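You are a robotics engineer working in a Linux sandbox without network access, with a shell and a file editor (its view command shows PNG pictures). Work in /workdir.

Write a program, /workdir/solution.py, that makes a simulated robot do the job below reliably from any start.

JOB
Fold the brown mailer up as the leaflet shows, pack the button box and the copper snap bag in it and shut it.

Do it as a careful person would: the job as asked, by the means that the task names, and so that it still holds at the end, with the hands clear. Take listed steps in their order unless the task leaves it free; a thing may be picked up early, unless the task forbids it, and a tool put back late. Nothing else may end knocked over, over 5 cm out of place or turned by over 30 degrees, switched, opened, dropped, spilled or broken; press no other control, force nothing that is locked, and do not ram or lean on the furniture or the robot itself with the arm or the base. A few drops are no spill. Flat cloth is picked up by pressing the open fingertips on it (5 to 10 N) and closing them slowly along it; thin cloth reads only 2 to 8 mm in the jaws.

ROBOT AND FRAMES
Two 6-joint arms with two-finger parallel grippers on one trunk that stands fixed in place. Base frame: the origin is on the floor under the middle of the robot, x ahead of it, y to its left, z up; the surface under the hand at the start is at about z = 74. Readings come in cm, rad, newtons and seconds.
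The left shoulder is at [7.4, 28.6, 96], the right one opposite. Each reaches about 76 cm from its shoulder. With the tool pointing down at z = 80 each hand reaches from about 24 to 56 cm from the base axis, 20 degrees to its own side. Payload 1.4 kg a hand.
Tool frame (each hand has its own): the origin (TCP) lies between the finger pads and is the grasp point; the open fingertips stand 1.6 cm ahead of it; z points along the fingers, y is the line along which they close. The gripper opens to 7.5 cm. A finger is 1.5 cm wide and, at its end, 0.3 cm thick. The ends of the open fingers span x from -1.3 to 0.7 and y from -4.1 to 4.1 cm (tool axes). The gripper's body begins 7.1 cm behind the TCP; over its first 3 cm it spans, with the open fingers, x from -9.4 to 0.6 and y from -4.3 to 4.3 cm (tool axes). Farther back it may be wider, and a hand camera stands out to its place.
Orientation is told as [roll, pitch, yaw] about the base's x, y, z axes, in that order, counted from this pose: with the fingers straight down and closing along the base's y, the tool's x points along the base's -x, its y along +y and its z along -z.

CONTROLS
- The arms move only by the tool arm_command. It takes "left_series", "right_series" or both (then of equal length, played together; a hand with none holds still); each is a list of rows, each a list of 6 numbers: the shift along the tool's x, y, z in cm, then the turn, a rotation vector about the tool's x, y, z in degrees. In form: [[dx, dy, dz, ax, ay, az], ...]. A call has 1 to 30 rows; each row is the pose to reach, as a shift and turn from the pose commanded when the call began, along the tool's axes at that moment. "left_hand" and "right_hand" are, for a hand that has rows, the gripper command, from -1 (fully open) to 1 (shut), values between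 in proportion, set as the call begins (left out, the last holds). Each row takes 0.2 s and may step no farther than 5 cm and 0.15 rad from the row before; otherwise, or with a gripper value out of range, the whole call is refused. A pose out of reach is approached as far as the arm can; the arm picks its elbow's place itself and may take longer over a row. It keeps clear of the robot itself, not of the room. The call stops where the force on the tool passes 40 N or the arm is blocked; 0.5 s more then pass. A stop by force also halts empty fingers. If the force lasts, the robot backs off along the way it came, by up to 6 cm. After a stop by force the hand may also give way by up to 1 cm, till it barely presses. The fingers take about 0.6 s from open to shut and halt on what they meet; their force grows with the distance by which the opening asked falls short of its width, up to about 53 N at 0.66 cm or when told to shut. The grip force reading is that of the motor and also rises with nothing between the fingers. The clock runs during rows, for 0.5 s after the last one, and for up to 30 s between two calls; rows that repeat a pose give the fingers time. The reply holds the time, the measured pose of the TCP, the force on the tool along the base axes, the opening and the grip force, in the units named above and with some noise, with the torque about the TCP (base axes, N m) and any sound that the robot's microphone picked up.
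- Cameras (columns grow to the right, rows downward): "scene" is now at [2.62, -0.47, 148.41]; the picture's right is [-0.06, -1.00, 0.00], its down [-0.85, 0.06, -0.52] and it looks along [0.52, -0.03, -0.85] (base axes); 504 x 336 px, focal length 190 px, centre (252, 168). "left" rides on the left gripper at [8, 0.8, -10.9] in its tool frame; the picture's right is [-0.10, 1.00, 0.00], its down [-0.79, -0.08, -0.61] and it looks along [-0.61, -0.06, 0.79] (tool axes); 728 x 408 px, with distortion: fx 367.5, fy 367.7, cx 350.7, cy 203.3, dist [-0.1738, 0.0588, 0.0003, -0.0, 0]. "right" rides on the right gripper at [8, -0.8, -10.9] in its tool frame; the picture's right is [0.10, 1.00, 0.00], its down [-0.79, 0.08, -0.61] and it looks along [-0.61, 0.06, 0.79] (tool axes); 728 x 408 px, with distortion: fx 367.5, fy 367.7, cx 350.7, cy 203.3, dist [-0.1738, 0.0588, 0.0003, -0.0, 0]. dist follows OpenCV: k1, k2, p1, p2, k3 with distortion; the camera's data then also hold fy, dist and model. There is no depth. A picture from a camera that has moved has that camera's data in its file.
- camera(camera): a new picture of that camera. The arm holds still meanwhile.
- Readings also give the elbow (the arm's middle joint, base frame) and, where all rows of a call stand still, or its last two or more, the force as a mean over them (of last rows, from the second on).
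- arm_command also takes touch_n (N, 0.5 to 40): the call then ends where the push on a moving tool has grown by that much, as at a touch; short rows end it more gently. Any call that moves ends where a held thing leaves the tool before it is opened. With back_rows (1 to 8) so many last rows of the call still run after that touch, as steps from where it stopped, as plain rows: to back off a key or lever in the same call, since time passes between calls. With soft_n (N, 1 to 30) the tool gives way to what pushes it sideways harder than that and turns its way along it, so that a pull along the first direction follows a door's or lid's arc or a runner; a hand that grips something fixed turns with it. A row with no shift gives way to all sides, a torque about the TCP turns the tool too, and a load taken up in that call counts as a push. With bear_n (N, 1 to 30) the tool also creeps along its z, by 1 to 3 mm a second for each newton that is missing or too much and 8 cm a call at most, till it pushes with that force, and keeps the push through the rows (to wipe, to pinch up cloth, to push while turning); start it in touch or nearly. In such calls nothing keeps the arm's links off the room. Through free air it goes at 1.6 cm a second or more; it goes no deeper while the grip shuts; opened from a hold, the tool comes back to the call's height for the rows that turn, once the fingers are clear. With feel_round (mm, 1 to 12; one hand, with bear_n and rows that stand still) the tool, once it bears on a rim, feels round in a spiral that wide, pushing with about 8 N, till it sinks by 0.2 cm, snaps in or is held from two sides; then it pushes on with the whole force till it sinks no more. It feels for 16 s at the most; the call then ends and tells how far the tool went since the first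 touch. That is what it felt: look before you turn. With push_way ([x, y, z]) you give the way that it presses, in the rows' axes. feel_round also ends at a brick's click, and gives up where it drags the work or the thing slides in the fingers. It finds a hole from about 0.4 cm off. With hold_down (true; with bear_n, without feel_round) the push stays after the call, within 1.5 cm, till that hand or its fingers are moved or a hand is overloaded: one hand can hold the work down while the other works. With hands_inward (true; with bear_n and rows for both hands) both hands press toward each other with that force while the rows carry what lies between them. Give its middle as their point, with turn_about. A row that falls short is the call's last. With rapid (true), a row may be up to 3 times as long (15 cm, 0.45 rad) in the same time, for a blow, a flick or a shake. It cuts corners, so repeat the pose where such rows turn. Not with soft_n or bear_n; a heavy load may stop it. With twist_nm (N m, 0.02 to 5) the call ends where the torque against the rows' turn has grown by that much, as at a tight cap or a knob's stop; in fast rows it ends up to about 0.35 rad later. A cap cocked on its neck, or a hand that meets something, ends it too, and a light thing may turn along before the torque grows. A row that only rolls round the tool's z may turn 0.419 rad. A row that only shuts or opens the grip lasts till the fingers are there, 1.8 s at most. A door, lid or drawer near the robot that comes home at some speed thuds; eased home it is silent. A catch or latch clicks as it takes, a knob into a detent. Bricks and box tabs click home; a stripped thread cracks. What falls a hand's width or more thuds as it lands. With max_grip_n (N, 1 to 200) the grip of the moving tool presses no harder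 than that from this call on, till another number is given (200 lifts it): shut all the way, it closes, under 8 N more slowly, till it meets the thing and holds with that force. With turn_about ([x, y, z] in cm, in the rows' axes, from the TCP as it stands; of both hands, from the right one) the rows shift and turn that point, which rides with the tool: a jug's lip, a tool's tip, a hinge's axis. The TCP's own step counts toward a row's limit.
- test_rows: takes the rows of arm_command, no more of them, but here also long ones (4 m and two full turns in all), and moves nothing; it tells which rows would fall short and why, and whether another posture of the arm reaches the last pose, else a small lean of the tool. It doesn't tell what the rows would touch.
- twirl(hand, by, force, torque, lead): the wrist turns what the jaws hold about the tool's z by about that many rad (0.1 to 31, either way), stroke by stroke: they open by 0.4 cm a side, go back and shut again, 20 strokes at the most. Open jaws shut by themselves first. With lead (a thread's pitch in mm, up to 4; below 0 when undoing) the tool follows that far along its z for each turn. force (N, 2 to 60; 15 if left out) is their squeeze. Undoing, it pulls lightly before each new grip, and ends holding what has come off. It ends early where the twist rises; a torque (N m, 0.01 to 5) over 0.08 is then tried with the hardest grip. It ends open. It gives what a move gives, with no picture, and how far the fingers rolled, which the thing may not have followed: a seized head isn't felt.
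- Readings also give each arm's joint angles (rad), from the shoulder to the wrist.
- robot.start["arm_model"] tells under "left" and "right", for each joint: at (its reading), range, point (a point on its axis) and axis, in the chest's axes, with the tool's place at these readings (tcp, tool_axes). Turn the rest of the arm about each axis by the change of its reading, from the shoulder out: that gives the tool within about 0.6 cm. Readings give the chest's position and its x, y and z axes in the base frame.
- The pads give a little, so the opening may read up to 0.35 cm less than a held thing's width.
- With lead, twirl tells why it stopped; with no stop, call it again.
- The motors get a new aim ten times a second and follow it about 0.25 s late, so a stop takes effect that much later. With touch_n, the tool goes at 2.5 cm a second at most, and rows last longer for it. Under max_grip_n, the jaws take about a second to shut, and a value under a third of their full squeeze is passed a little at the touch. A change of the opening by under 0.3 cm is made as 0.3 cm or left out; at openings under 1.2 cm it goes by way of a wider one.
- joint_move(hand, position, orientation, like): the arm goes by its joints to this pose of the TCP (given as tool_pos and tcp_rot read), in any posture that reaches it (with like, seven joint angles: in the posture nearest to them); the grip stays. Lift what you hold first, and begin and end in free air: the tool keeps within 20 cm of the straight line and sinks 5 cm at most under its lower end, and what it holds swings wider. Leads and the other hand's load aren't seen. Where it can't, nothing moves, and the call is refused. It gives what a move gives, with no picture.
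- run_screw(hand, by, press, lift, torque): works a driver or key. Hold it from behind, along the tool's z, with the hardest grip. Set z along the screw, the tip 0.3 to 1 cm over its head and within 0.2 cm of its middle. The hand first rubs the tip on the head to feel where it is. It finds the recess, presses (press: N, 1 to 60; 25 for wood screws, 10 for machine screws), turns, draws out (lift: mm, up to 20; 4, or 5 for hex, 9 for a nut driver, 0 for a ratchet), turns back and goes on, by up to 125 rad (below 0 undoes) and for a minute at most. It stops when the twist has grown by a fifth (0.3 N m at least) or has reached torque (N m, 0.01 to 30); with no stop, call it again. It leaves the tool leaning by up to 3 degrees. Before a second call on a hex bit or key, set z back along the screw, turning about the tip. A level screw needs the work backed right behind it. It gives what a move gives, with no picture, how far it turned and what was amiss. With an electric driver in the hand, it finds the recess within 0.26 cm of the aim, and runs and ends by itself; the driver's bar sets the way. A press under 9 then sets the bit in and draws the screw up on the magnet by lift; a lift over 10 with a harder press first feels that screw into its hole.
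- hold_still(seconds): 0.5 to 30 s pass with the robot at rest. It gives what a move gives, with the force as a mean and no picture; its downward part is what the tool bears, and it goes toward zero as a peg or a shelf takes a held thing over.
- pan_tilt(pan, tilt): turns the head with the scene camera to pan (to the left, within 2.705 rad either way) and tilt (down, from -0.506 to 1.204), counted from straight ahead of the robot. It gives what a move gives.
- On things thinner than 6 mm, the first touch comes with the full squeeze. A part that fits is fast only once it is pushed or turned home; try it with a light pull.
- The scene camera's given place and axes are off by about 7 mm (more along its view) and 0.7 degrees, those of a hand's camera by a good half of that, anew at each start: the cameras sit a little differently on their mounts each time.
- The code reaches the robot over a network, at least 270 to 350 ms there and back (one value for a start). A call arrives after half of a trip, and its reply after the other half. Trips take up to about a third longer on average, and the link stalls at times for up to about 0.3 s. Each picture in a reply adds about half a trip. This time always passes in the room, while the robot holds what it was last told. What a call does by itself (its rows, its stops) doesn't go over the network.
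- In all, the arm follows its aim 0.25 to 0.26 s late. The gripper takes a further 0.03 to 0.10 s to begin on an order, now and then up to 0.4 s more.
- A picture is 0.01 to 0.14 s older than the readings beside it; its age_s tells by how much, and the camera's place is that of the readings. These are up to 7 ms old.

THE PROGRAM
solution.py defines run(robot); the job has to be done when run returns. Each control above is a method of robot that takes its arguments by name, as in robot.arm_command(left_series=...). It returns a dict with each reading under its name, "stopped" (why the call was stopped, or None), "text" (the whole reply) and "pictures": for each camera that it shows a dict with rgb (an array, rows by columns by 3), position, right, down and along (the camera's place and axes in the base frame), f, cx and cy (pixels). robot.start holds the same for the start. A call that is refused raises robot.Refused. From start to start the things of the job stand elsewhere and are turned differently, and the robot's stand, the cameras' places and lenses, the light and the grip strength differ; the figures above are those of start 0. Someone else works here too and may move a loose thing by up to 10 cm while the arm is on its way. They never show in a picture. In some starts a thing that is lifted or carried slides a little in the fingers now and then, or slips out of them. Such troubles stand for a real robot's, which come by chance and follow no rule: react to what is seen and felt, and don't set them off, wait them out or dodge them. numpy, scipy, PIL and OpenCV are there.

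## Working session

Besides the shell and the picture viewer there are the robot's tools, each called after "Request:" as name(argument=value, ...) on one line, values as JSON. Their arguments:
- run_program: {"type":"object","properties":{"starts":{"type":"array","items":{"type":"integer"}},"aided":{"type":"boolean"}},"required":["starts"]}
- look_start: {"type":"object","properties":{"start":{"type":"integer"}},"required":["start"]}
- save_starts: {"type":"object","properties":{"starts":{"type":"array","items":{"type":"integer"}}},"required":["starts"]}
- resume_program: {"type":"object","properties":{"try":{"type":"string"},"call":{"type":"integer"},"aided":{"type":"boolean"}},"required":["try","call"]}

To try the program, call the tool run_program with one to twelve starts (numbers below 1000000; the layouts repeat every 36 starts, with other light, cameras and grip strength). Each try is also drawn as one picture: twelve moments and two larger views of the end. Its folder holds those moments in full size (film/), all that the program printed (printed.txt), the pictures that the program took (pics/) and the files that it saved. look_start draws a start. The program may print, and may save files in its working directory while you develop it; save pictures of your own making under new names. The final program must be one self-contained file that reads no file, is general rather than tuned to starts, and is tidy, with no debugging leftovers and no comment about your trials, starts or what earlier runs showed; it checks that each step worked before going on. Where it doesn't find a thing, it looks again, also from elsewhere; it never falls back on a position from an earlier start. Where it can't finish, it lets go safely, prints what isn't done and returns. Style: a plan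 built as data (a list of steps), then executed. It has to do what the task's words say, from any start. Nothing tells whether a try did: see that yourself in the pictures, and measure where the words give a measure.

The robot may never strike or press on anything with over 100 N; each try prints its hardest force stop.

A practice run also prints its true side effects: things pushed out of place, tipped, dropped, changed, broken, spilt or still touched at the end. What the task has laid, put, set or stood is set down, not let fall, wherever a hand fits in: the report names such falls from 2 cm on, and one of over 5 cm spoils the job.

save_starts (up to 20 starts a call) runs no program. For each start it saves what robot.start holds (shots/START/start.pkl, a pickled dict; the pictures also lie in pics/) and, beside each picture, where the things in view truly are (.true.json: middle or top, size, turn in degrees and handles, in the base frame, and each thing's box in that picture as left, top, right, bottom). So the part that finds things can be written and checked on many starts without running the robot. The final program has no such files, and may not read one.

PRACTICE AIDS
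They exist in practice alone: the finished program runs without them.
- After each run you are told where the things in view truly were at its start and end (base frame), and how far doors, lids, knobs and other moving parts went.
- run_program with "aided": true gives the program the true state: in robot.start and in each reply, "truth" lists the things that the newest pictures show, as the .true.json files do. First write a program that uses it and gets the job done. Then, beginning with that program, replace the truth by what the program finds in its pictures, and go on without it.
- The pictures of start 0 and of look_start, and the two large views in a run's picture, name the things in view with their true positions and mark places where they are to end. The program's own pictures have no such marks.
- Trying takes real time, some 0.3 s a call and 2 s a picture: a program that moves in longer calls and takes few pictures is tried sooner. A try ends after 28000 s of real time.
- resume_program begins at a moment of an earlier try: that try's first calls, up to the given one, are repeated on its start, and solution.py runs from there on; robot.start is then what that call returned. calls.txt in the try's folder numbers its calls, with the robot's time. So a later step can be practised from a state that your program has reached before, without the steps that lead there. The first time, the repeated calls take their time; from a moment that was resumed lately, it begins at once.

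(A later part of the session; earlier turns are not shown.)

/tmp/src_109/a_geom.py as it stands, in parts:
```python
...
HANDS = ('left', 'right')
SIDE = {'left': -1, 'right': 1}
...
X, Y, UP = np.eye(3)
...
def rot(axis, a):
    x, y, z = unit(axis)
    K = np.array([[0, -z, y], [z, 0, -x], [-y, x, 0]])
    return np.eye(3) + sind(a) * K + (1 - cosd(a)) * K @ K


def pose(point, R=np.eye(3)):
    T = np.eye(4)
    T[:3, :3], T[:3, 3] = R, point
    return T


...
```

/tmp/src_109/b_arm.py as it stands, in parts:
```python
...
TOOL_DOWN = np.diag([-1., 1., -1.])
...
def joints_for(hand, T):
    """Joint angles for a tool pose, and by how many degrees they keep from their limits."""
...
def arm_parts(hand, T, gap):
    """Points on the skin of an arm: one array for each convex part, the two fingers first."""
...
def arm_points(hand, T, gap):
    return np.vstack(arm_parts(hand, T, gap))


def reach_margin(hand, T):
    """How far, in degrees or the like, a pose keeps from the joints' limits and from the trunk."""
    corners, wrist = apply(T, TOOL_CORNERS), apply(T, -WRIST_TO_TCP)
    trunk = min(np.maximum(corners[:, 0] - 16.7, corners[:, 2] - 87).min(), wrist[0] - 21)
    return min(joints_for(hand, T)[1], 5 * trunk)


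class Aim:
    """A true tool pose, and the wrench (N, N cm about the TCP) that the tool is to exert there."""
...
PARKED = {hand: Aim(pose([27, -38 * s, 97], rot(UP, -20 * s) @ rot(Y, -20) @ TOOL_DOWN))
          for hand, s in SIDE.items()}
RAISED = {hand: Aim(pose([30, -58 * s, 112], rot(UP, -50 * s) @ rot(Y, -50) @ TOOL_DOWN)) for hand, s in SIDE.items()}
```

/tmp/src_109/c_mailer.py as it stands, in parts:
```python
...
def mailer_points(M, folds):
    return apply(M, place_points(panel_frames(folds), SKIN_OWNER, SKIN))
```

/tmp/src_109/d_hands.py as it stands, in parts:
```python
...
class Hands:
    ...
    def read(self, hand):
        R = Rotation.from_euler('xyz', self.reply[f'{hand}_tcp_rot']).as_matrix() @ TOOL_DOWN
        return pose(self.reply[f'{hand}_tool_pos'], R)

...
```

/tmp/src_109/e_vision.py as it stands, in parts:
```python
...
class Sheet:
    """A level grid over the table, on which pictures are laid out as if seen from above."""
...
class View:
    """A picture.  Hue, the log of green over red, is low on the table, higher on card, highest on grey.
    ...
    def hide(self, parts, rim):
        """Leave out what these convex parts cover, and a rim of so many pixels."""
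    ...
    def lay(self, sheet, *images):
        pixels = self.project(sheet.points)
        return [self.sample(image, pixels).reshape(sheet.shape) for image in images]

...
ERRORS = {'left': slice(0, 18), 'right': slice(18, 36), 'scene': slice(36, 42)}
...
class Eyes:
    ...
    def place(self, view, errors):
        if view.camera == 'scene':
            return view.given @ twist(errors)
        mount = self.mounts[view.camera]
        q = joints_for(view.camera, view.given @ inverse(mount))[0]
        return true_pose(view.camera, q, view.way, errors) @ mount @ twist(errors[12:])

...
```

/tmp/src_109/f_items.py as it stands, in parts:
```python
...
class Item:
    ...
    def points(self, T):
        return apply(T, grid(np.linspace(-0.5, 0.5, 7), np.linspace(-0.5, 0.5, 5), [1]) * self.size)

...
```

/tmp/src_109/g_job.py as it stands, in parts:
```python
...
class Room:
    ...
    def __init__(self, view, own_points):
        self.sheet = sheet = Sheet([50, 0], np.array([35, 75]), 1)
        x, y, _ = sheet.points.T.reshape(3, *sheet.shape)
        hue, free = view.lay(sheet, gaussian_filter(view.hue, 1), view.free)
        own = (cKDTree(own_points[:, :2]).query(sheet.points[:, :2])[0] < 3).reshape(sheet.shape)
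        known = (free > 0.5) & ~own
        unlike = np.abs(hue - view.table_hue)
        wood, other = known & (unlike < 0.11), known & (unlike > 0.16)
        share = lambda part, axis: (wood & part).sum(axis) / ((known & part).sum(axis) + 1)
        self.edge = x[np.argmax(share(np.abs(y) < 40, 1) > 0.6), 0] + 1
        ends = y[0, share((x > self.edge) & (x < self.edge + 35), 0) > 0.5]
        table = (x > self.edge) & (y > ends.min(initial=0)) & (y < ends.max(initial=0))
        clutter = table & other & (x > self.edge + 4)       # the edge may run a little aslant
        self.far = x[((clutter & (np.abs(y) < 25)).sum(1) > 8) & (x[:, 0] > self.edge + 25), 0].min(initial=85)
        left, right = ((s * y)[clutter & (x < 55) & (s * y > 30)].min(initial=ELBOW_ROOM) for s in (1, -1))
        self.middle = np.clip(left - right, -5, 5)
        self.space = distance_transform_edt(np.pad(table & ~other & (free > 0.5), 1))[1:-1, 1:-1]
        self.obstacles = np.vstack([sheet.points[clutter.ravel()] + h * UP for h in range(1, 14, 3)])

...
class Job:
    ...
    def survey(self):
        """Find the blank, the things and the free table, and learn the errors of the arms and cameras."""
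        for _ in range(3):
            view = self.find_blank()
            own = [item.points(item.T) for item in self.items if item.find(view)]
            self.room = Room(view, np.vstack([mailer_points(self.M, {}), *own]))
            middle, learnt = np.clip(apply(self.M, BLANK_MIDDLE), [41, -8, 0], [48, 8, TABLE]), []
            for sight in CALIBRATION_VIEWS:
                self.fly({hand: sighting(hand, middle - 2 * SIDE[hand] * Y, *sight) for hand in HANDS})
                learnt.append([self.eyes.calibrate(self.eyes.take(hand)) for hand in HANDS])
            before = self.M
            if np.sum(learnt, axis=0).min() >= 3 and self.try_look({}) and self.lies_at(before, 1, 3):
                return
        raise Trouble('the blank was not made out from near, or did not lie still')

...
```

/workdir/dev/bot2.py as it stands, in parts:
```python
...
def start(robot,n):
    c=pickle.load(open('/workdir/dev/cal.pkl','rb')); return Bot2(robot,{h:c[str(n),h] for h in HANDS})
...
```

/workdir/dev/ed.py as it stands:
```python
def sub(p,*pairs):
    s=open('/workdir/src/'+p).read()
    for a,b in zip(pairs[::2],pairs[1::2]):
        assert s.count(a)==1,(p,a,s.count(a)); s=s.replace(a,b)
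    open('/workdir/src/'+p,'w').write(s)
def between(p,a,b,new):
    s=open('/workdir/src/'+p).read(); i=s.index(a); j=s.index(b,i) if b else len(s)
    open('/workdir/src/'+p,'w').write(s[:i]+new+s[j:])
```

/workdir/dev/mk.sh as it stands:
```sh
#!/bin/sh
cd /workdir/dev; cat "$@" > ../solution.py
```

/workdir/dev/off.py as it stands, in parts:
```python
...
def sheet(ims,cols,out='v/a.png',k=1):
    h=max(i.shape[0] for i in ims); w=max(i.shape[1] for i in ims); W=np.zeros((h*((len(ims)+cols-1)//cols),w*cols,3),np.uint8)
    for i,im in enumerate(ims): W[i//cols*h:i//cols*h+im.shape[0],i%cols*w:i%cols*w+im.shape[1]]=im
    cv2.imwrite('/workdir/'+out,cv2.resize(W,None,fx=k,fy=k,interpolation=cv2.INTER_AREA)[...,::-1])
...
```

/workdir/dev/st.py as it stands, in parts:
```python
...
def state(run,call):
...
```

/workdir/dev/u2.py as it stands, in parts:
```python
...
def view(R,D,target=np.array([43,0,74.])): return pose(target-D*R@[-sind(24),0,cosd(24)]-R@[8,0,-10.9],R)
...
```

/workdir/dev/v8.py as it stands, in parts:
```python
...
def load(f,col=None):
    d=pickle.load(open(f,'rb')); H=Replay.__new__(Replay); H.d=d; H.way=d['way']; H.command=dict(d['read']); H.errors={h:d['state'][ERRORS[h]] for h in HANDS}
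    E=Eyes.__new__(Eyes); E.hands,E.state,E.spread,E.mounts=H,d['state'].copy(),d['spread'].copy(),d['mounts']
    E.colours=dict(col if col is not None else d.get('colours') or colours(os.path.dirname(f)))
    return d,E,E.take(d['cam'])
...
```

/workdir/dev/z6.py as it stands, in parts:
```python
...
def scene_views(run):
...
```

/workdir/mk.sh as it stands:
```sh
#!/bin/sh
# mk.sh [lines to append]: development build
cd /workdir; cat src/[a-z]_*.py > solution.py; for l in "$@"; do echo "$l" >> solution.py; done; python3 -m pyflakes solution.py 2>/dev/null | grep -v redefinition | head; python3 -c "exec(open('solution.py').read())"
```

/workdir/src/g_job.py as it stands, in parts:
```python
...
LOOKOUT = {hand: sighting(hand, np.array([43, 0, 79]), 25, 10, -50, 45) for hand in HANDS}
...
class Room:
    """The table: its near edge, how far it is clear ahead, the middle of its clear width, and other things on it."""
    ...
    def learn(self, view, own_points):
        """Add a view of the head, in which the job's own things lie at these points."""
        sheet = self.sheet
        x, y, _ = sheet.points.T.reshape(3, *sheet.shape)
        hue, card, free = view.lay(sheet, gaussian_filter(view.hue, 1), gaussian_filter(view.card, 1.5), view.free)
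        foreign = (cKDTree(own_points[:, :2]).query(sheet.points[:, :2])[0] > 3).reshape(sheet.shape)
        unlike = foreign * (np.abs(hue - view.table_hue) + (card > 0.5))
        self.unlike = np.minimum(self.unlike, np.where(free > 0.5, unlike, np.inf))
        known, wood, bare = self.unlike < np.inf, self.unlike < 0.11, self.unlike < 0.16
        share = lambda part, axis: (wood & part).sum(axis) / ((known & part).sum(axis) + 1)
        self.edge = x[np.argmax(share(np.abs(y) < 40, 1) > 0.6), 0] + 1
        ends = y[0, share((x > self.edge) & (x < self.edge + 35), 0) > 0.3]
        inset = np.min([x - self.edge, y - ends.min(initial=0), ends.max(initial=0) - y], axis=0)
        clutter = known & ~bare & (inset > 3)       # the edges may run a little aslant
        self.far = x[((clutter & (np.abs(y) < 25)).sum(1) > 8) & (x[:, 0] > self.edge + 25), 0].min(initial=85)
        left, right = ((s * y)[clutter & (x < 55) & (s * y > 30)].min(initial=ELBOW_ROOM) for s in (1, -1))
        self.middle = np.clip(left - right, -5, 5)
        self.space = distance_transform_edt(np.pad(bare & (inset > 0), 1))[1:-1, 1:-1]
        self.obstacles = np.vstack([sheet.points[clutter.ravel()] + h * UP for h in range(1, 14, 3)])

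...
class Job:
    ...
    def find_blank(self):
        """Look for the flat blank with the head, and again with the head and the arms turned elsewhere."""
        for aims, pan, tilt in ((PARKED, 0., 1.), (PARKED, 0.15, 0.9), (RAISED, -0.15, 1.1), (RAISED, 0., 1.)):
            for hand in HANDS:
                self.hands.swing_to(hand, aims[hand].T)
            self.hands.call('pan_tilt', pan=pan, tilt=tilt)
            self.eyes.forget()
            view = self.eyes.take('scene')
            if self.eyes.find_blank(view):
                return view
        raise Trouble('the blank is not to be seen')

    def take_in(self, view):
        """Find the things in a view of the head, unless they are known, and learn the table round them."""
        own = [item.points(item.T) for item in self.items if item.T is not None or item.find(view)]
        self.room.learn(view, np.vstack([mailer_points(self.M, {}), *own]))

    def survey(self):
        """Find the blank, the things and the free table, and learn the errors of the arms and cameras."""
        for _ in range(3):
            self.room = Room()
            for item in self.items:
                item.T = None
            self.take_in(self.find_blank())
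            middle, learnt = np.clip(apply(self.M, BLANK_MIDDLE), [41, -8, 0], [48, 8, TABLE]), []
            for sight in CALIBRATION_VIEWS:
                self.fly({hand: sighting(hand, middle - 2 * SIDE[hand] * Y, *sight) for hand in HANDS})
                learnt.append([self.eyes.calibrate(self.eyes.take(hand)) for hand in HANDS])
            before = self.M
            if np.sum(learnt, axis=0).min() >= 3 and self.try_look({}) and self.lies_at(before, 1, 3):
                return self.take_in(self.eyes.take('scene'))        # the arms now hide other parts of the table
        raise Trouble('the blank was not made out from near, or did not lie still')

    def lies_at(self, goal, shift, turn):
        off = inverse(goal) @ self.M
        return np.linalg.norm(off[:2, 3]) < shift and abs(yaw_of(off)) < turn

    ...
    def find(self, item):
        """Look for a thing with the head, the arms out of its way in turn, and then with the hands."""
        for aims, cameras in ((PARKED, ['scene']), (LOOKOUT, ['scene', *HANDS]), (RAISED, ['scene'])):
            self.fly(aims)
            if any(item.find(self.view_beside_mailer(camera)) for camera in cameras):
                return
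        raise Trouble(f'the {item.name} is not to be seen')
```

View /workdir/v/a.png

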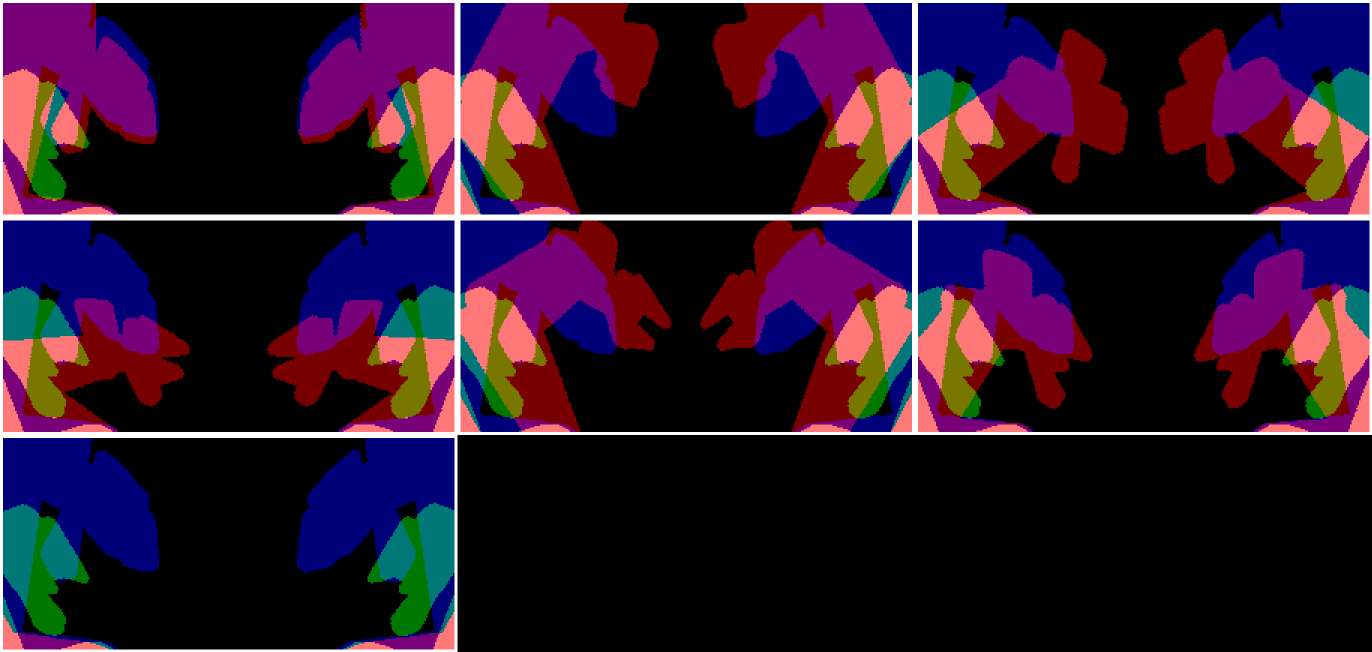

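```bash
cd /workdir; cat > dev/z9.py <<'E'
exec(open('/workdir/dev/z6.py').read().split('if __name__')[0])
views,d=scene_views('109_start247'); d=pickle.load(open('runs/109_start247/p001_scene.pkl','rb')); S=Sheet([50,0],np.array([35,75]),2); ims=[]
def hidden(aims):
    v=View('scene',d['pic'])
    for h in HANDS: v.hide(arm_parts(h,aims[h].T,7.5),3)
    return v.lay(S,v.free)[0]<.5, v.free
for x,y,z,yaw,p in ((30,58,112,50,50),(36,42,118,20,50),(34,42,116,20,40),(38,42,120,20,60),(34,40,120,20,50),(36,44,114,25,50)):
    a={hand: Aim(pose([x, -y * s, z], rot(UP, -yaw * s) @ rot(Y, -p) @ TOOL_DOWN)) for hand, s in SIDE.items()}
    H,fr=hidden(a); P=arm_points('left',a['left'].T,7.5)
    print((x,y,z,yaw,p),H.sum()/4,reach_margin('left',a['left'].T).round(),joints_for('left',a['left'].T)[0],P.min(0),P.max(0))
    ims.append(np.pad(np.uint8(np.dstack([H*200]*3))[::-1,::-1],[(2,2),(2,2),(0,0)],constant_values=255))
for a in (PARKED,LOOKOUT):
    P=arm_points('left',a['left'].T,7.5); print(joints_for('left',a['left'].T)[0],P.min(0),P.max(0))
sheet(ims,3,k=1.2)
E
python3 dev/z9.py; python3 - <<'E'
import pickle,glob,numpy as np
for f in sorted(glob.glob('/workdir/shots/*/start.pkl'))[:36]:
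    s=pickle.load(open(f,'rb')); print(f.split('/')[-2],np.round(s['left_tool_pos']),np.round(s['right_tool_pos']),end=' | ')
E
```

```text
(30, 58, 112, 50, 50) 292.0 13.0 [ 0.86 -0.17  1.62  0.81  0.01 -0.01] [-0.01 23.96 95.28] [ 34.77  62.02 135.2 ]
(36, 42, 118, 20, 50) 221.0 25.0 [ 0.39 -0.21  1.39  1.1  -0.03  0.03] [-1.48 24.16 95.06] [ 38.93  47.86 141.26]
(34, 42, 116, 20, 40) 314.5 15.0 [ 0.42 -0.14  1.31  1.28 -0.05  0.06] [ 0.12 24.78 95.36] [ 37.95  48.46 140.44]
(38, 42, 120, 20, 60) 168.5 28.0 [ 0.36 -0.27  1.48  0.89 -0.01  0.01] [-2.97 23.69 94.78] [ 40.99  47.26 141.85]
(34, 40, 120, 20, 50) 197.75 18.0 [ 0.34 -0.24  1.3   1.21  0.01 -0.01] [-2.26 24.08 94.92] [ 36.93  45.86 143.26]
(36, 44, 114, 25, 50) 173.25 30.0 [ 0.44 -0.27  1.61  0.93 -0.    0.  ] [-2.72 23.42 94.81] [ 39.2   49.65 137.27]
[ 0.37 -0.34  2.14  0.99 -0.01  0.02] [-4.5  23.09 94.49] [ 35.28  45.59 124.59]
[-0.26 -0.12  1.81  1.16 -0.37  0.52] [ 0.59 12.97 95.46] [ 41.01  34.8  128.85]
0 [27.  4. 99.] [ 35. -28.  95.] | 1 [ 25.  48. 102.] [ 31. -11.  98.] | 10 [ 27.   6. 100.] [ 31. -24. 101.] | 11 [30. 14. 98.] [ 26.  -8. 100.] | 12 [32. 11. 95.] [ 26. -47.  95.] | 13 [31. 36. 95.] [ 26. -29. 102.] | 14 [ 26.   8. 102.] [ 32. -53.  95.] | 15 [ 26.  46. 102.] [ 31. -13.  95.] | 16 [27.  5. 99.] [ 34. -21.  95.] | 17 [26.  7. 99.] [ 34. -19.  95.] | 18 [31. 13. 99.] [ 28. -45.  95.] | 19 [30. 34. 95.] [ 30. -38.  95.] | 2 [ 29.  17. 100.] [32. -9. 95.] | 20 [27. 58. 95.] [ 30. -41.  99.] | 21 [27. 46. 98.] [ 35. -18.  95.] | 22 [33.  8. 95.] [ 34. -19.  95.] | 23 [29. 42. 98.] [ 33. -22.  95.] | 24 [28. 44. 98.] [ 30. -56.  95.] | 25 [27. 45. 99.] [ 31. -55.  95.] | 26 [32.  8. 95.] [ 30. -15. 100.] | 27 [26. 47. 95.] [ 26. -46. 100.] | 28 [30. 40. 98.] [ 25. -59.  95.] | 29 [33. 52.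 95.] [ 26. -46.  99.] | 3 [36. 16. 95.] [ 31. -11.  95.] | 30 [31. 12. 98.] [ 27. -46.  95.] | 31 [ 31.  24. 101.] [ 29. -43.  97.] | 32 [31. 54. 95.] [ 31. -11.  99.] | 33 [23. 50. 98.] [ 29. -43.  99.] | 34 [30. 41. 95.] [ 22. -51.  97.] | 35 [ 29.  43. 100.] [ 24. -50. 100.] | 4 [ 30.  25. 101.] [27. -4. 95.] | 5 [ 27.   6. 101.] [ 30. -55.  95.] | 6 [32. 11. 95.] [ 29. -16. 100.] | 7 [ 31.  13. 100.] [27. -7. 97.] | 8 [ 25.  48. 101.] [32. -8. 95.] | 9 [31. 12. 95.] [ 32. -53.  95.] | 
```

View /workdir/v/a.png

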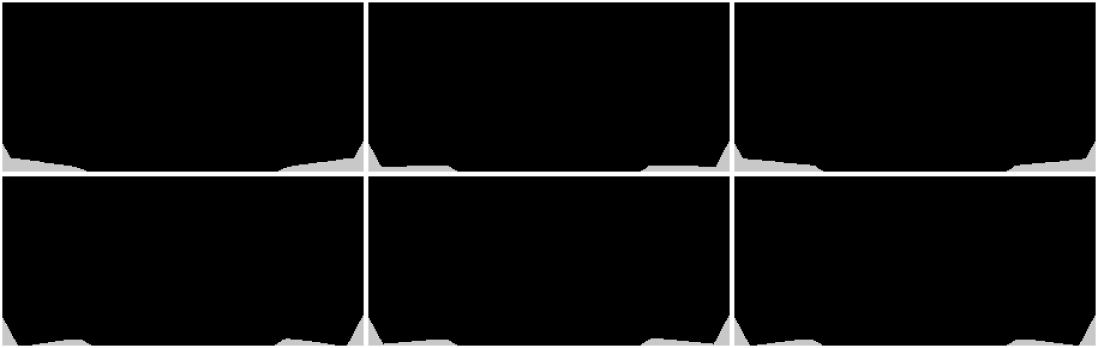

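```bash
cd /workdir; cp /tmp/src_109/g_job.py src/g_job.py; cat > /tmp/e3.py <<'E'
exec(open('dev/ed.py').read())
sub('b_arm.py',"RAISED = {hand: Aim(pose([30, -58 * s, 112], rot(UP, -50 * s) @ rot(Y, -50) @ TOOL_DOWN)) for hand, s in SIDE.items()}",
"""RAISED = {hand: Aim(pose([36, -44 * s, 114], rot(UP, -25 * s) @ rot(Y, -50) @ TOOL_DOWN))
          for hand, s in SIDE.items()}      # here the arms hide none of the table from the head""")
between('g_job.py',"        hue, free = view.lay(sheet, gaussian_filter(view.hue, 1)","        self.far = ",'''        hue, card, free = view.lay(sheet, gaussian_filter(view.hue, 1), gaussian_filter(view.card, 1.5), view.free)
        own = (cKDTree(own_points[:, :2]).query(sheet.points[:, :2])[0] < 3).reshape(sheet.shape)
        known = (free > 0.5) & ~own
        unlike = np.abs(hue - view.table_hue) + (card > 0.5)      # pale wood looks like card
        wood, other = known & (unlike < 0.11), known & (unlike > 0.16)
        share = lambda part, axis: (wood & part).sum(axis) / ((known & part).sum(axis) + 1)
        self.edge = x[np.argmax(share(np.abs(y) < 40, 1) > 0.6), 0] + 1
        ends = y[0, share((x > self.edge) & (x < self.edge + 35), 0) > 0.2]
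        inset = np.min([x - self.edge, y - ends.min(initial=0), ends.max(initial=0) - y], axis=0)
        clutter = other & (inset > 3)       # the edges may run a little aslant
''')
sub('g_job.py','np.pad(table & ~other & (free > 0.5), 1)','np.pad((inset > 0) & ~other & (free > 0.5), 1)',
'((PARKED, 0., 1.), (PARKED, 0.15, 0.9), (RAISED, -0.15, 1.1), (RAISED, 0., 1.))','((RAISED, 0., 1.), (RAISED, 0.15, 0.9), (PARKED, -0.15, 1.1), (PARKED, 0., 1.))',
"((PARKED, ['scene']), (LOOKOUT, ['scene', *HANDS]), (RAISED, ['scene']))","((RAISED, ['scene']), (LOOKOUT, ['scene', *HANDS]), (PARKED, ['scene']))",
'''    def survey(self):
''','''    def take_in(self, view):
        """Find the things and the free table in a view of the head, by what is now known of its errors."""
        view.C = self.eyes.place(view, self.eyes.state[ERRORS['scene']])
        own = [item.points(item.T) for item in self.items if item.find(view)]
        self.room = Room(view, np.vstack([mailer_points(self.M, {}), *own]))

    def survey(self):
''','''            own = [item.points(item.T) for item in self.items if item.find(view)]
            self.room = Room(view, np.vstack([mailer_points(self.M, {}), *own]))
            middle''','''            self.take_in(view)
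            middle''','''self.lies_at(before, 1, 3):
                return
''','''self.lies_at(before, 1, 3):
                return self.take_in(view)
''')
E
python3 /tmp/e3.py; diff /tmp/src_109/g_job.py src/g_job.py; ./mk.sh "USE_TRUTH = 'x'" "STOP_STAGE = 0"
```

```text
18c18
<         hue, free = view.lay(sheet, gaussian_filter(view.hue, 1), view.free)
---
>         hue, card, free = view.lay(sheet, gaussian_filter(view.hue, 1), gaussian_filter(view.card, 1.5), view.free)
21c21
<         unlike = np.abs(hue - view.table_hue)
---
>         unlike = np.abs(hue - view.table_hue) + (card > 0.5)      # pale wood looks like card
25,27c25,27
<         ends = y[0, share((x > self.edge) & (x < self.edge + 35), 0) > 0.5]
<         table = (x > self.edge) & (y > ends.min(initial=0)) & (y < ends.max(initial=0))
<         clutter = table & other & (x > self.edge + 4)       # the edge may run a little aslant
---
>         ends = y[0, share((x > self.edge) & (x < self.edge + 35), 0) > 0.2]
>         inset = np.min([x - self.edge, y - ends.min(initial=0), ends.max(initial=0) - y], axis=0)
>         clutter = other & (inset > 3)       # the edges may run a little aslant
31c31
<         self.space = distance_transform_edt(np.pad(table & ~other & (free > 0.5), 1))[1:-1, 1:-1]
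---
>         self.space = distance_transform_edt(np.pad((inset > 0) & ~other & (free > 0.5), 1))[1:-1, 1:-1]
134c134
<         for aims, pan, tilt in ((PARKED, 0., 1.), (PARKED, 0.15, 0.9), (RAISED, -0.15, 1.1), (RAISED, 0., 1.)):
---
>         for aims, pan, tilt in ((RAISED, 0., 1.), (RAISED, 0.15, 0.9), (PARKED, -0.15, 1.1), (PARKED, 0., 1.)):
143a144,149
>     def take_in(self, view):
>         """Find the things and the free table in a view of the head, by what is now known of its errors."""
>         view.C = self.eyes.place(view, self.eyes.state[ERRORS['scene']])
>         own = [item.points(item.T) for item in self.items if item.find(view)]
>         self.room = Room(view, np.vstack([mailer_points(self.M, {}), *own]))
> 
148,149c154
<             own = [item.points(item.T) for item in self.items if item.find(view)]
<             self.room = Room(view, np.vstack([mailer_points(self.M, {}), *own]))
---
>             self.take_in(view)
156c161
<                 return
---
>                 return self.take_in(view)
190c195
<         for aims, cameras in ((PARKED, ['scene']), (LOOKOUT, ['scene', *HANDS]), (RAISED, ['scene'])):
---
>         for aims, cameras in ((RAISED, ['scene']), (LOOKOUT, ['scene', *HANDS]), (PARKED, ['scene'])):
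```

```bash
cd /workdir; ./mk.sh "USE_TRUTH = 'x'"
```

```text
(no output)
```

Request:
run_program(starts=[247,256,263,264,270,271,272,278,279,280,284,285], aided=true)

```text
start 247: the program ran to its end; ended at 1355 s after 573 calls; force stops 1, the hardest at 40 N; side effects: none; picture: runs/110_start247/film.png
truly, at the start (base frame, cm): brown mailer middle [46.1, 10.5, 74.1], turned 17.0 degrees; button box middle [44.4, -37.6, 74.9], turned -140.0 degrees; brown mailer inside top [46.0, 10.9, 74.3], turned 17.0 degrees; copper snap bag middle [41.7, 44.8, 74.9], turned 41.0 degrees; knurled mast rod middle [31.5, -51.0, 81.0], turned -90.0 degrees; teal thread cone middle [41.5, -49.2, 79.6], turned 120.0 degrees; plain mast rod middle [31.5, -56.5, 81.0], turned -90.0 degrees; orange thread cone middle [41.5, -58.5, 79.6], turned -20.0 degrees; purple thread cone middle [51.0, -49.2, 79.6], turned 50.0 degrees; peg block middle [31.5, -56.0, 75.2], turned -90.0 degrees; black thumb nut middle [31.5, -61.5, 76.1], turned -90.0 degrees; yellow thread cone middle [51.0, -58.5, 79.6], turned -90.0 degrees; brown mailer tuck flap middle [39.1, 33.3, 74.1], turned to -0.0 degrees (shut 90.0, open 0.0); brown mailer lid middle [41.3, 26.0, 74.1], turned to -0.0 degrees (shut 90.0, open 0.0); brown mailer left lid wing middle [31.8, 23.1, 74.1], turned to 0.0 degrees (shut 90.0, open 0.0); brown mailer right lid wing middle [50.8, 28.9, 74.1], turned to 0.0 degrees (shut 90.0, open 0.0)
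truly, at the end (base frame, cm): brown mailer middle [57.1, 1.4, 74.1], turned -81.0 degrees; button box middle [57.4, -0.8, 75.2], turned -171.0 degrees; copper snap bag middle [56.0, 6.6, 75.1]; brown mailer left lid wing middle [55.7, 8.9, 81.3], turned to 92.5 degrees (shut 90.0, open 0.0); brown mailer left wall top middle [55.8, 9.8, 80.3], turned to 85.1 degrees (shut 90.0, open 0.0); brown mailer tuck flap middle [51.9, 0.6, 84.4], turned to 71.4 degrees (shut 90.0, open 0.0); brown mailer left outer wall middle [55.8, 10.2, 77.2], turned to 89.6 degrees (shut 90.0, open 0.0); brown mailer left inner wall middle [55.9, 9.5, 77.3], turned to 94.2 degrees (shut 90.0, open 0.0); brown mailer right front ear middle [55.6, -7.4, 77.0], turned to 89.5 degrees (shut 90.0, open 0.0); brown mailer right lid wing middle [58.0, -6.2, 81.3], turned to 91.8 degrees (shut 90.0, open 0.0); brown mailer front wall middle [52.1, 0.6, 77.2], turned to 90.7 degrees (shut 90.0, open 0.0); brown mailer right wall top middle [58.4, -7.0, 80.3], turned to 83.8 degrees (shut 90.0, open 0.0); brown mailer right outer wall middle [58.5, -7.3, 77.2], turned to 89.6 degrees (shut 90.0, open 0.0); brown mailer right inner wall middle [58.3, -6.6, 77.4], turned to 95.5 degrees (shut 90.0, open 0.0); brown mailer lid middle [58.1, 1.6, 83.2], turned to 53.6 degrees (shut 90.0, open 0.0); teal thread cone middle [41.5, -49.2, 79.6], turned 120.0 degrees
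truly, parts that move: brown mailer tuck flap turns from 90 (shut) to 0 (open) degrees: -0 at the start, -0 to 138.2 on the way, 71.4 at the end; brown mailer lid turns from 90 (shut) to 0 (open) degrees: -0 at the start, -8.3 to 87.1 on the way, 53.6 at the end; brown mailer left lid wing turns from 90 (shut) to 0 (open) degrees: 0 at the start, -0.1 to 158.6 on the way, 92.5 at the end; brown mailer right lid wing turns from 90 (shut) to 0 (open) degrees: 0 at the start, 0 to 158.3 on the way, 91.8 at the end; brown mailer left front ear turns from 90 (shut) to 0 (open) degrees: -0 at the start, -28.5 to 145.5 on the way, 89.4 at the end; brown mailer left back ear turns from 90 (shut) to 0 (open) degrees: 0 at the start, -23.9 to 138.1 on the way, 89.4 at the end; brown mailer back wall turns from 90 (shut) to 0 (open) degrees: -0 at the start, -0 to 146.4 on the way, 90.9 at the end; brown mailer left inner wall turns from 90 (shut) to 0 (open) degrees: -0 at the start, -0 to 119.1 on the way, 94.2 at the end
[25] edge 24 far 69 mid 0 M 45.8,10.4,17.1 G -0.3,-0.1,0.1
Stopped: could not turn the box to face the robot.  Not done: shut the lid; press the lid home.
last: [573] turn box to face robot:  off 0.1,-0.3,-0.9 {'Lto': 4, 'Lin': -5, 'Lwi': 4, 'Rto': 6, 'Rin': -6, 'Rwi': 12}  t=1355

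start 256: the program ran to its end; ended at 1066 s after 436 calls; force stops 0; side effects: none; picture: runs/110_start256/film.png
truly, at the start (base frame, cm): brown mailer middle [39.3, 11.1, 74.1], turned -168.0 degrees; button box middle [30.1, -25.0, 74.9], turned 180.0 degrees; brown mailer inside top [39.3, 10.7, 74.3], turned -168.0 degrees; copper snap bag middle [29.2, 34.1, 74.9], turned 160.0 degrees; brown mailer right lid wing middle [33.1, -6.9, 74.1], turned to 0.0 degrees (shut 90.0, open 0.0); brown mailer right back ear middle [30.5, 0.9, 74.1], turned to 0.0 degrees (shut 90.0, open 0.0); brown mailer front wall middle [37.5, 19.1, 74.1], turned to 0.0 degrees (shut 90.0, open 0.0); brown mailer right wall top middle [24.3, 7.8, 74.1], turned to -0.0 degrees (shut 90.0, open 0.0); brown mailer right inner wall middle [21.1, 7.1, 74.1], turned to -0.0 degrees (shut 90.0, open 0.0); brown mailer right front ear middle [27.0, 16.6, 74.1], turned to -0.0 degrees (shut 90.0, open 0.0); brown mailer right outer wall middle [27.6, 8.5, 74.1], turned to -0.0 degrees (shut 90.0, open 0.0); brown mailer lid middle [42.8, -4.8, 74.1], turned to -0.0 degrees (shut 90.0, open 0.0); brown mailer back wall middle [41.0, 3.1, 74.1], turned to -0.0 degrees (shut 90.0, open 0.0); brown mailer tuck flap middle [44.4, -12.3, 74.1], turned to -0.0 degrees (shut 90.0, open 0.0); brown mailer left front ear middle [48.0, 21.3, 74.1], turned to -0.0 degrees (shut 90.0, open 0.0); brown mailer left outer wall middle [50.9, 13.6, 74.1], turned to -0.0 degrees (shut 90.0, open 0.0)
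truly, at the end (base frame, cm): brown mailer middle [42.7, 2.7, 74.1], turned -91.0 degrees; brown mailer left wall top middle [42.9, 11.2, 80.3], turned to 87.8 degrees (shut 90.0, open 0.0); brown mailer left front ear middle [40.0, 11.3, 77.1], turned to 89.4 degrees (shut 90.0, open 0.0); brown mailer left outer wall middle [43.0, 11.6, 77.2], turned to 89.5 degrees (shut 90.0, open 0.0); brown mailer left inner wall middle [42.9, 10.9, 77.3], turned to 91.5 degrees (shut 90.0, open 0.0); brown mailer left lid wing middle [43.1, 10.2, 77.8], turned to 96.3 degrees (shut 90.0, open 0.0); brown mailer right wall top middle [42.5, -5.8, 80.3], turned to 80.9 degrees (shut 90.0, open 0.0); brown mailer right outer wall middle [42.5, -6.1, 77.2], turned to 89.6 degrees (shut 90.0, open 0.0); brown mailer front wall middle [37.5, 2.8, 77.2], turned to 89.2 degrees (shut 90.0, open 0.0); brown mailer right inner wall middle [42.5, -5.4, 77.4], turned to 98.4 degrees (shut 90.0, open 0.0); brown mailer tuck flap middle [37.8, 2.8, 77.1], turned to 88.1 degrees (shut 90.0, open 0.0); brown mailer right lid wing middle [42.7, -4.6, 77.8], turned to 98.9 degrees (shut 90.0, open 0.0); brown mailer lid middle [42.8, 2.7, 80.0], turned to 91.5 degrees (shut 90.0, open 0.0); brown mailer back wall middle [47.8, 2.6, 77.2], turned to 91.2 degrees (shut 90.0, open 0.0); teal thread cone middle [36.5, -44.2, 79.6], turned 120.0 degrees; knurled mast rod middle [26.5, -46.0, 81.0], turned -90.0 degrees
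truly, parts that move: brown mailer right lid wing turns from 90 (shut) to 0 (open) degrees: 0 at the start, 0 to 168.6 on the way, 98.9 at the end; brown mailer right back ear turns from 90 (shut) to 0 (open) degrees: 0 at the start, -23.9 to 147.9 on the way, 89.4 at the end; brown mailer front wall turns from 90 (shut) to 0 (open) degrees: 0 at the start, 0 to 148.9 on the way, 89.2 at the end; brown mailer right wall top turns from 90 (shut) to 0 (open) degrees: -0 at the start, -0.1 to 99.4 on the way, 80.9 at the end; brown mailer right inner wall turns from 90 (shut) to 0 (open) degrees: -0 at the start, -0.1 to 119.1 on the way, 98.4 at the end; brown mailer right front ear turns from 90 (shut) to 0 (open) degrees: -0 at the start, -29 to 144.9 on the way, 89.4 at the end; brown mailer right outer wall turns from 90 (shut) to 0 (open) degrees: -0 at the start, -0 to 90.5 on the way, 89.6 at the end; brown mailer lid turns from 90 (shut) to 0 (open) degrees: -0 at the start, -11.6 to 91.5 on the way, 91.5 at the end
[25] edge 21 far 63 mid 5 M 39.2,11.1,-167.8 G -0.1,-0.0,0.2
The mailer is folded, packed and shut.
last: [436] press lid home: 92 88 off -0.0,-0.0,-0.7 {'tu': -11, 'Rto': 9, 'Rin': -9}  t=1066

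start 263: the program ran to its end; ended at 1021 s after 424 calls; force stops 0; side effects: none; picture: runs/110_start263/film.png
truly, at the start (base frame, cm): brown mailer middle [40.2, 5.0, 74.1], turned 47.0 degrees; button box middle [48.9, -28.8, 74.9], turned 173.0 degrees; brown mailer inside top [39.9, 5.3, 74.3], turned 47.0 degrees; copper snap bag middle [31.7, 34.3, 74.9], turned 115.0 degrees; plain mast rod middle [31.5, -51.5, 81.0], turned -90.0 degrees; knurled mast rod middle [31.5, -46.0, 81.0], turned -90.0 degrees; teal thread cone middle [41.5, -44.2, 79.6], turned 120.0 degrees; orange thread cone middle [41.5, -53.5, 79.6], turned -20.0 degrees; black thumb nut middle [31.5, -56.5, 76.1], turned -90.0 degrees; peg block middle [31.5, -51.0, 75.2], turned -90.0 degrees; brown mailer right lid wing middle [35.0, 23.3, 74.1], turned to 0.0 degrees (shut 90.0, open 0.0); brown mailer lid middle [28.2, 16.0, 74.1], turned to -0.0 degrees (shut 90.0, open 0.0); brown mailer right back ear middle [41.5, 18.4, 74.1], turned to 0.0 degrees (shut 90.0, open 0.0); purple thread cone middle [51.0, -44.2, 79.6], turned 50.0 degrees; yellow thread cone middle [51.0, -53.5, 79.6], turned -90.0 degrees; brown mailer back wall middle [34.1, 10.6, 74.1], turned to -0.0 degrees (shut 90.0, open 0.0)
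truly, at the end (base frame, cm): brown mailer middle [44.1, 2.0, 74.1], turned -91.0 degrees; brown mailer left wall top middle [44.3, 10.6, 80.3], turned to 85.4 degrees (shut 90.0, open 0.0); brown mailer left front ear middle [41.4, 10.6, 77.1], turned to 89.4 degrees (shut 90.0, open 0.0); brown mailer left outer wall middle [44.3, 10.9, 77.2], turned to 89.6 degrees (shut 90.0, open 0.0); brown mailer right wall top middle [43.9, -6.5, 80.3], turned to 87.6 degrees (shut 90.0, open 0.0); brown mailer left inner wall middle [44.3, 10.2, 77.3], turned to 93.9 degrees (shut 90.0, open 0.0); brown mailer left lid wing middle [44.4, 9.4, 77.8], turned to 99.5 degrees (shut 90.0, open 0.0); brown mailer right front ear middle [41.0, -6.4, 77.1], turned to 89.4 degrees (shut 90.0, open 0.0); brown mailer right outer wall middle [43.9, -6.8, 77.2], turned to 89.5 degrees (shut 90.0, open 0.0); brown mailer right inner wall middle [43.9, -6.1, 77.3], turned to 91.8 degrees (shut 90.0, open 0.0); brown mailer right lid wing middle [44.1, -5.3, 77.8], turned to 98.6 degrees (shut 90.0, open 0.0); brown mailer front wall middle [38.9, 2.2, 77.2], turned to 89.2 degrees (shut 90.0, open 0.0); brown mailer tuck flap middle [39.2, 2.1, 77.1], turned to 88.1 degrees (shut 90.0, open 0.0); brown mailer lid middle [44.1, 2.0, 80.0], turned to 91.5 degrees (shut 90.0, open 0.0); brown mailer back wall middle [49.2, 1.9, 77.2], turned to 91.2 degrees (shut 90.0, open 0.0); teal thread cone middle [41.5, -44.2, 79.6], turned 120.0 degrees
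truly, parts that move: brown mailer right lid wing turns from 90 (shut) to 0 (open) degrees: 0 at the start, -0.1 to 168 on the way, 98.6 at the end; brown mailer lid turns from 90 (shut) to 0 (open) degrees: -0 at the start, -9.8 to 91.5 on the way, 91.5 at the end; brown mailer right back ear turns from 90 (shut) to 0 (open) degrees: 0 at the start, -23.8 to 147.1 on the way, 89.4 at the end; brown mailer back wall turns from 90 (shut) to 0 (open) degrees: -0 at the start, -0 to 146.4 on the way, 91.2 at the end; brown mailer left inner wall turns from 90 (shut) to 0 (open) degrees: -0 at the start, -0 to 119.1 on the way, 93.9 at the end; brown mailer left wall top turns from 90 (shut) to 0 (open) degrees: -0 at the start, -0 to 99.6 on the way, 85.4 at the end; brown mailer left outer wall turns from 90 (shut) to 0 (open) degrees: -0 at the start, -0 to 90.4 on the way, 89.6 at the end; brown mailer tuck flap turns from 90 (shut) to 0 (open) degrees: -0 at the start, -0 to 115.7 on the way, 88.1 at the end
[25] edge 23 far 68 mid 5 M 39.3,4.8,47.4 G -0.9,-0.2,0.4
The mailer is folded, packed and shut.
last: [424] press lid home: 92 88 off -0.1,-0.0,-0.5 {'tu': -11, 'Lto': 4, 'Lin': -4}  t=1021

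start 264: the program ran to its end; ended at 1045 s after 436 calls; force stops 0; side effects: none; picture: runs/110_start264/film.png
truly, at the start (base frame, cm): brown mailer middle [46.1, -0.3, 74.1], turned 101.0 degrees; button box middle [53.2, -28.8, 74.9], turned 8.0 degrees; brown mailer inside top [45.8, -0.4, 74.3], turned 101.0 degrees; copper snap bag middle [34.0, 31.4, 74.9], turned 3.0 degrees; knurled mast rod middle [31.5, -46.0, 81.0], turned -90.0 degrees; plain mast rod middle [31.5, -51.5, 81.0], turned -90.0 degrees; brown mailer right inner wall middle [42.5, 17.9, 74.1], turned to -0.0 degrees (shut 90.0, open 0.0); brown mailer right wall top middle [43.1, 14.7, 74.1], turned to -0.0 degrees (shut 90.0, open 0.0); brown mailer right back ear middle [36.1, 8.6, 74.1], turned to 0.0 degrees (shut 90.0, open 0.0); brown mailer right outer wall middle [43.8, 11.3, 74.1], turned to -0.0 degrees (shut 90.0, open 0.0); brown mailer right lid wing middle [28.3, 6.2, 74.1], turned to 0.0 degrees (shut 90.0, open 0.0); teal thread cone middle [41.5, -44.2, 79.6], turned 120.0 degrees; black thumb nut middle [31.5, -56.5, 76.1], turned -90.0 degrees; peg block middle [31.5, -51.0, 75.2], turned -90.0 degrees; brown mailer right front ear middle [51.9, 11.8, 74.1], turned to -0.0 degrees (shut 90.0, open 0.0); orange thread cone middle [41.5, -53.5, 79.6], turned -20.0 degrees
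truly, at the end (base frame, cm): brown mailer middle [43.9, 2.9, 74.1], turned -93.0 degrees; brown mailer left wall top middle [44.3, 11.4, 80.3], turned to 89.8 degrees (shut 90.0, open 0.0); brown mailer left front ear middle [41.4, 11.6, 77.1], turned to 89.4 degrees (shut 90.0, open 0.0); brown mailer left outer wall middle [44.3, 11.8, 77.2], turned to 89.5 degrees (shut 90.0, open 0.0); brown mailer left lid wing middle [44.4, 10.5, 77.8], turned to 92.7 degrees (shut 90.0, open 0.0); brown mailer left inner wall middle [44.3, 11.1, 77.3], turned to 89.5 degrees (shut 90.0, open 0.0); brown mailer right wall top middle [43.5, -5.6, 80.3], turned to 90.0 degrees (shut 90.0, open 0.0); brown mailer front wall middle [38.7, 3.2, 77.2], turned to 89.2 degrees (shut 90.0, open 0.0); brown mailer tuck flap middle [39.0, 3.2, 77.1], turned to 88.1 degrees (shut 90.0, open 0.0); brown mailer right outer wall middle [43.4, -5.9, 77.2], turned to 89.5 degrees (shut 90.0, open 0.0); brown mailer right inner wall middle [43.5, -5.2, 77.3], turned to 89.3 degrees (shut 90.0, open 0.0); brown mailer right lid wing middle [43.7, -4.5, 77.8], turned to 98.3 degrees (shut 90.0, open 0.0); brown mailer lid middle [43.9, 2.9, 80.0], turned to 91.5 degrees (shut 90.0, open 0.0); brown mailer back wall middle [49.0, 2.7, 77.2], turned to 91.2 degrees (shut 90.0, open 0.0); knurled mast rod middle [31.5, -46.0, 81.0], turned -90.0 degrees; teal thread cone middle [41.5, -44.2, 79.6], turned 120.0 degrees
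truly, parts that move: brown mailer right inner wall turns from 90 (shut) to 0 (open) degrees: -0 at the start, -0 to 119.5 on the way, 89.3 at the end; brown mailer right wall top turns from 90 (shut) to 0 (open) degrees: -0 at the start, -0.1 to 99.3 on the way, 90 at the end; brown mailer right back ear turns from 90 (shut) to 0 (open) degrees: 0 at the start, -22 to 150.4 on the way, 89.4 at the end; brown mailer right outer wall turns from 90 (shut) to 0 (open) degrees: -0 at the start, -0 to 90.4 on the way, 89.5 at the end; brown mailer right lid wing turns from 90 (shut) to 0 (open) degrees: 0 at the start, -1.8 to 167.7 on the way, 98.3 at the end; brown mailer right front ear turns from 90 (shut) to 0 (open) degrees: -0 at the start, -21.3 to 146.9 on the way, 89.4 at the end; brown mailer left lid wing turns from 90 (shut) to 0 (open) degrees: 0 at the start, -0.1 to 157.9 on the way, 92.7 at the end; brown mailer left back ear turns from 90 (shut) to 0 (open) degrees: 0 at the start, -22 to 145.3 on the way, 89.4 at the end
[25] edge 23 far 68 mid 5 M 45.5,-0.1,101.1 G -0.6,0.2,0.1
The mailer is folded, packed and shut.
last: [436] press lid home: 92 88 off -0.1,-0.1,-0.2 {'tu': -13}  t=1045

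start 270: the program ran to its end; ended at 1024 s after 435 calls; force stops 1, the hardest at 40 N; side effects: none; picture: runs/110_start270/film.png
truly, at the start (base frame, cm): brown mailer middle [39.7, 2.0, 74.1], turned -77.0 degrees; button box middle [44.3, -26.6, 74.9], turned 164.0 degrees; brown mailer inside top [40.1, 2.0, 74.3], turned -77.0 degrees; copper snap bag middle [31.0, 39.5, 74.9], turned -73.0 degrees; brown mailer right front ear middle [34.3, -10.3, 74.1], turned to -0.0 degrees (shut 90.0, open 0.0); brown mailer front wall middle [31.7, 0.1, 74.1], turned to 0.0 degrees (shut 90.0, open 0.0); brown mailer left front ear middle [29.4, 10.6, 74.1], turned to -0.0 degrees (shut 90.0, open 0.0); brown mailer right outer wall middle [42.4, -9.6, 74.1], turned to -0.0 degrees (shut 90.0, open 0.0); brown mailer left wall top middle [36.2, 16.8, 74.1], turned to -0.0 degrees (shut 90.0, open 0.0); brown mailer left inner wall middle [35.5, 20.0, 74.1], turned to -0.0 degrees (shut 90.0, open 0.0); brown mailer left outer wall middle [37.0, 13.5, 74.1], turned to -0.0 degrees (shut 90.0, open 0.0); brown mailer right wall top middle [43.2, -12.9, 74.1], turned to -0.0 degrees (shut 90.0, open 0.0); brown mailer right inner wall middle [43.9, -16.1, 74.1], turned to -0.0 degrees (shut 90.0, open 0.0); brown mailer left back ear middle [45.1, 14.3, 74.1], turned to 0.0 degrees (shut 90.0, open 0.0); brown mailer right back ear middle [50.0, -6.7, 74.1], turned to 0.0 degrees (shut 90.0, open 0.0); brown mailer back wall middle [47.7, 3.8, 74.1], turned to -0.0 degrees (shut 90.0, open 0.0)
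truly, at the end (base frame, cm): brown mailer middle [40.6, 1.1, 74.1], turned -94.0 degrees; brown mailer left wall top middle [41.2, 9.6, 80.2], turned to 90.7 degrees (shut 90.0, open 0.0); brown mailer left front ear middle [38.3, 9.8, 77.1], turned to 89.4 degrees (shut 90.0, open 0.0); brown mailer right wall top middle [40.0, -7.4, 80.3], turned to 88.9 degrees (shut 90.0, open 0.0); brown mailer left outer wall middle [41.2, 9.9, 77.2], turned to 89.5 degrees (shut 90.0, open 0.0); brown mailer left inner wall middle [41.2, 9.2, 77.3], turned to 88.6 degrees (shut 90.0, open 0.0); brown mailer left lid wing middle [41.3, 8.6, 77.8], turned to 95.0 degrees (shut 90.0, open 0.0); brown mailer right outer wall middle [40.0, -7.7, 77.2], turned to 89.5 degrees (shut 90.0, open 0.0); brown mailer right inner wall middle [40.0, -7.0, 77.3], turned to 90.4 degrees (shut 90.0, open 0.0); brown mailer right lid wing middle [40.2, -6.4, 77.8], turned to 95.2 degrees (shut 90.0, open 0.0); brown mailer front wall middle [35.4, 1.5, 77.2], turned to 89.2 degrees (shut 90.0, open 0.0); brown mailer tuck flap middle [35.7, 1.4, 77.1], turned to 88.1 degrees (shut 90.0, open 0.0); brown mailer lid middle [40.6, 1.1, 80.0], turned to 91.5 degrees (shut 90.0, open 0.0); brown mailer back wall middle [45.7, 0.7, 77.2], turned to 91.2 degrees (shut 90.0, open 0.0); knurled mast rod middle [31.5, -46.0, 81.0], turned -90.0 degrees; teal thread cone middle [41.5, -44.2, 79.6], turned 120.0 degrees
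truly, parts that move: brown mailer right front ear turns from 90 (shut) to 0 (open) degrees: -0 at the start, -28.6 to 145.3 on the way, 89.4 at the end; brown mailer front wall turns from 90 (shut) to 0 (open) degrees: 0 at the start, 0 to 148.8 on the way, 89.2 at the end; brown mailer left front ear turns from 90 (shut) to 0 (open) degrees: -0 at the start, -28.6 to 146.4 on the way, 89.4 at the end; brown mailer right outer wall turns from 90 (shut) to 0 (open) degrees: -0 at the start, -0 to 90.4 on the way, 89.5 at the end; brown mailer left wall top turns from 90 (shut) to 0 (open) degrees: -0 at the start, -0 to 99.7 on the way, 90.7 at the end; brown mailer left inner wall turns from 90 (shut) to 0 (open) degrees: -0 at the start, -0 to 119.5 on the way, 88.6 at the end; brown mailer left outer wall turns from 90 (shut) to 0 (open) degrees: -0 at the start, -0 to 90.4 on the way, 89.5 at the end; brown mailer right wall top turns from 90 (shut) to 0 (open) degrees: -0 at the start, -0 to 98.8 on the way, 88.9 at the end
[25] edge 24 far 70 mid 5 M 39.7,1.9,-76.7 G 0.0,-0.1,0.3
The mailer is folded, packed and shut.
last: [435] press lid home: 92 88 off -0.1,0.0,0.0   t=1024

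start 271: the program ran to its end; ended at 1041 s after 449 calls; force stops 1, the hardest at 40 N; side effects: none; picture: runs/110_start271/film.png
truly, at the start (base frame, cm): brown mailer middle [40.4, 11.5, 74.1], turned 138.0 degrees; button box middle [49.1, -15.8, 74.9], turned -52.0 degrees; brown mailer inside top [40.1, 11.2, 74.3], turned 138.0 degrees; copper snap bag middle [24.9, 51.3, 74.9], turned -169.0 degrees; knurled mast rod middle [26.5, -46.0, 81.0], turned -90.0 degrees; teal thread cone middle [36.5, -44.2, 79.6], turned 120.0 degrees; plain mast rod middle [26.5, -51.5, 81.0], turned -90.0 degrees; orange thread cone middle [36.5, -53.5, 79.6], turned -20.0 degrees; purple thread cone middle [46.0, -44.2, 79.6], turned 50.0 degrees; peg block middle [26.5, -51.0, 75.2], turned -90.0 degrees; black thumb nut middle [26.5, -56.5, 76.1], turned -90.0 degrees; yellow thread cone middle [46.0, -53.5, 79.6], turned -90.0 degrees; brown mailer right inner wall middle [26.6, 24.0, 74.1], turned to -0.0 degrees (shut 90.0, open 0.0); brown mailer right front ear middle [37.8, 24.7, 74.1], turned to -0.0 degrees (shut 90.0, open 0.0); brown mailer right wall top middle [29.1, 21.8, 74.1], turned to -0.0 degrees (shut 90.0, open 0.0); brown mailer right outer wall middle [31.6, 19.5, 74.1], turned to -0.0 degrees (shut 90.0, open 0.0)
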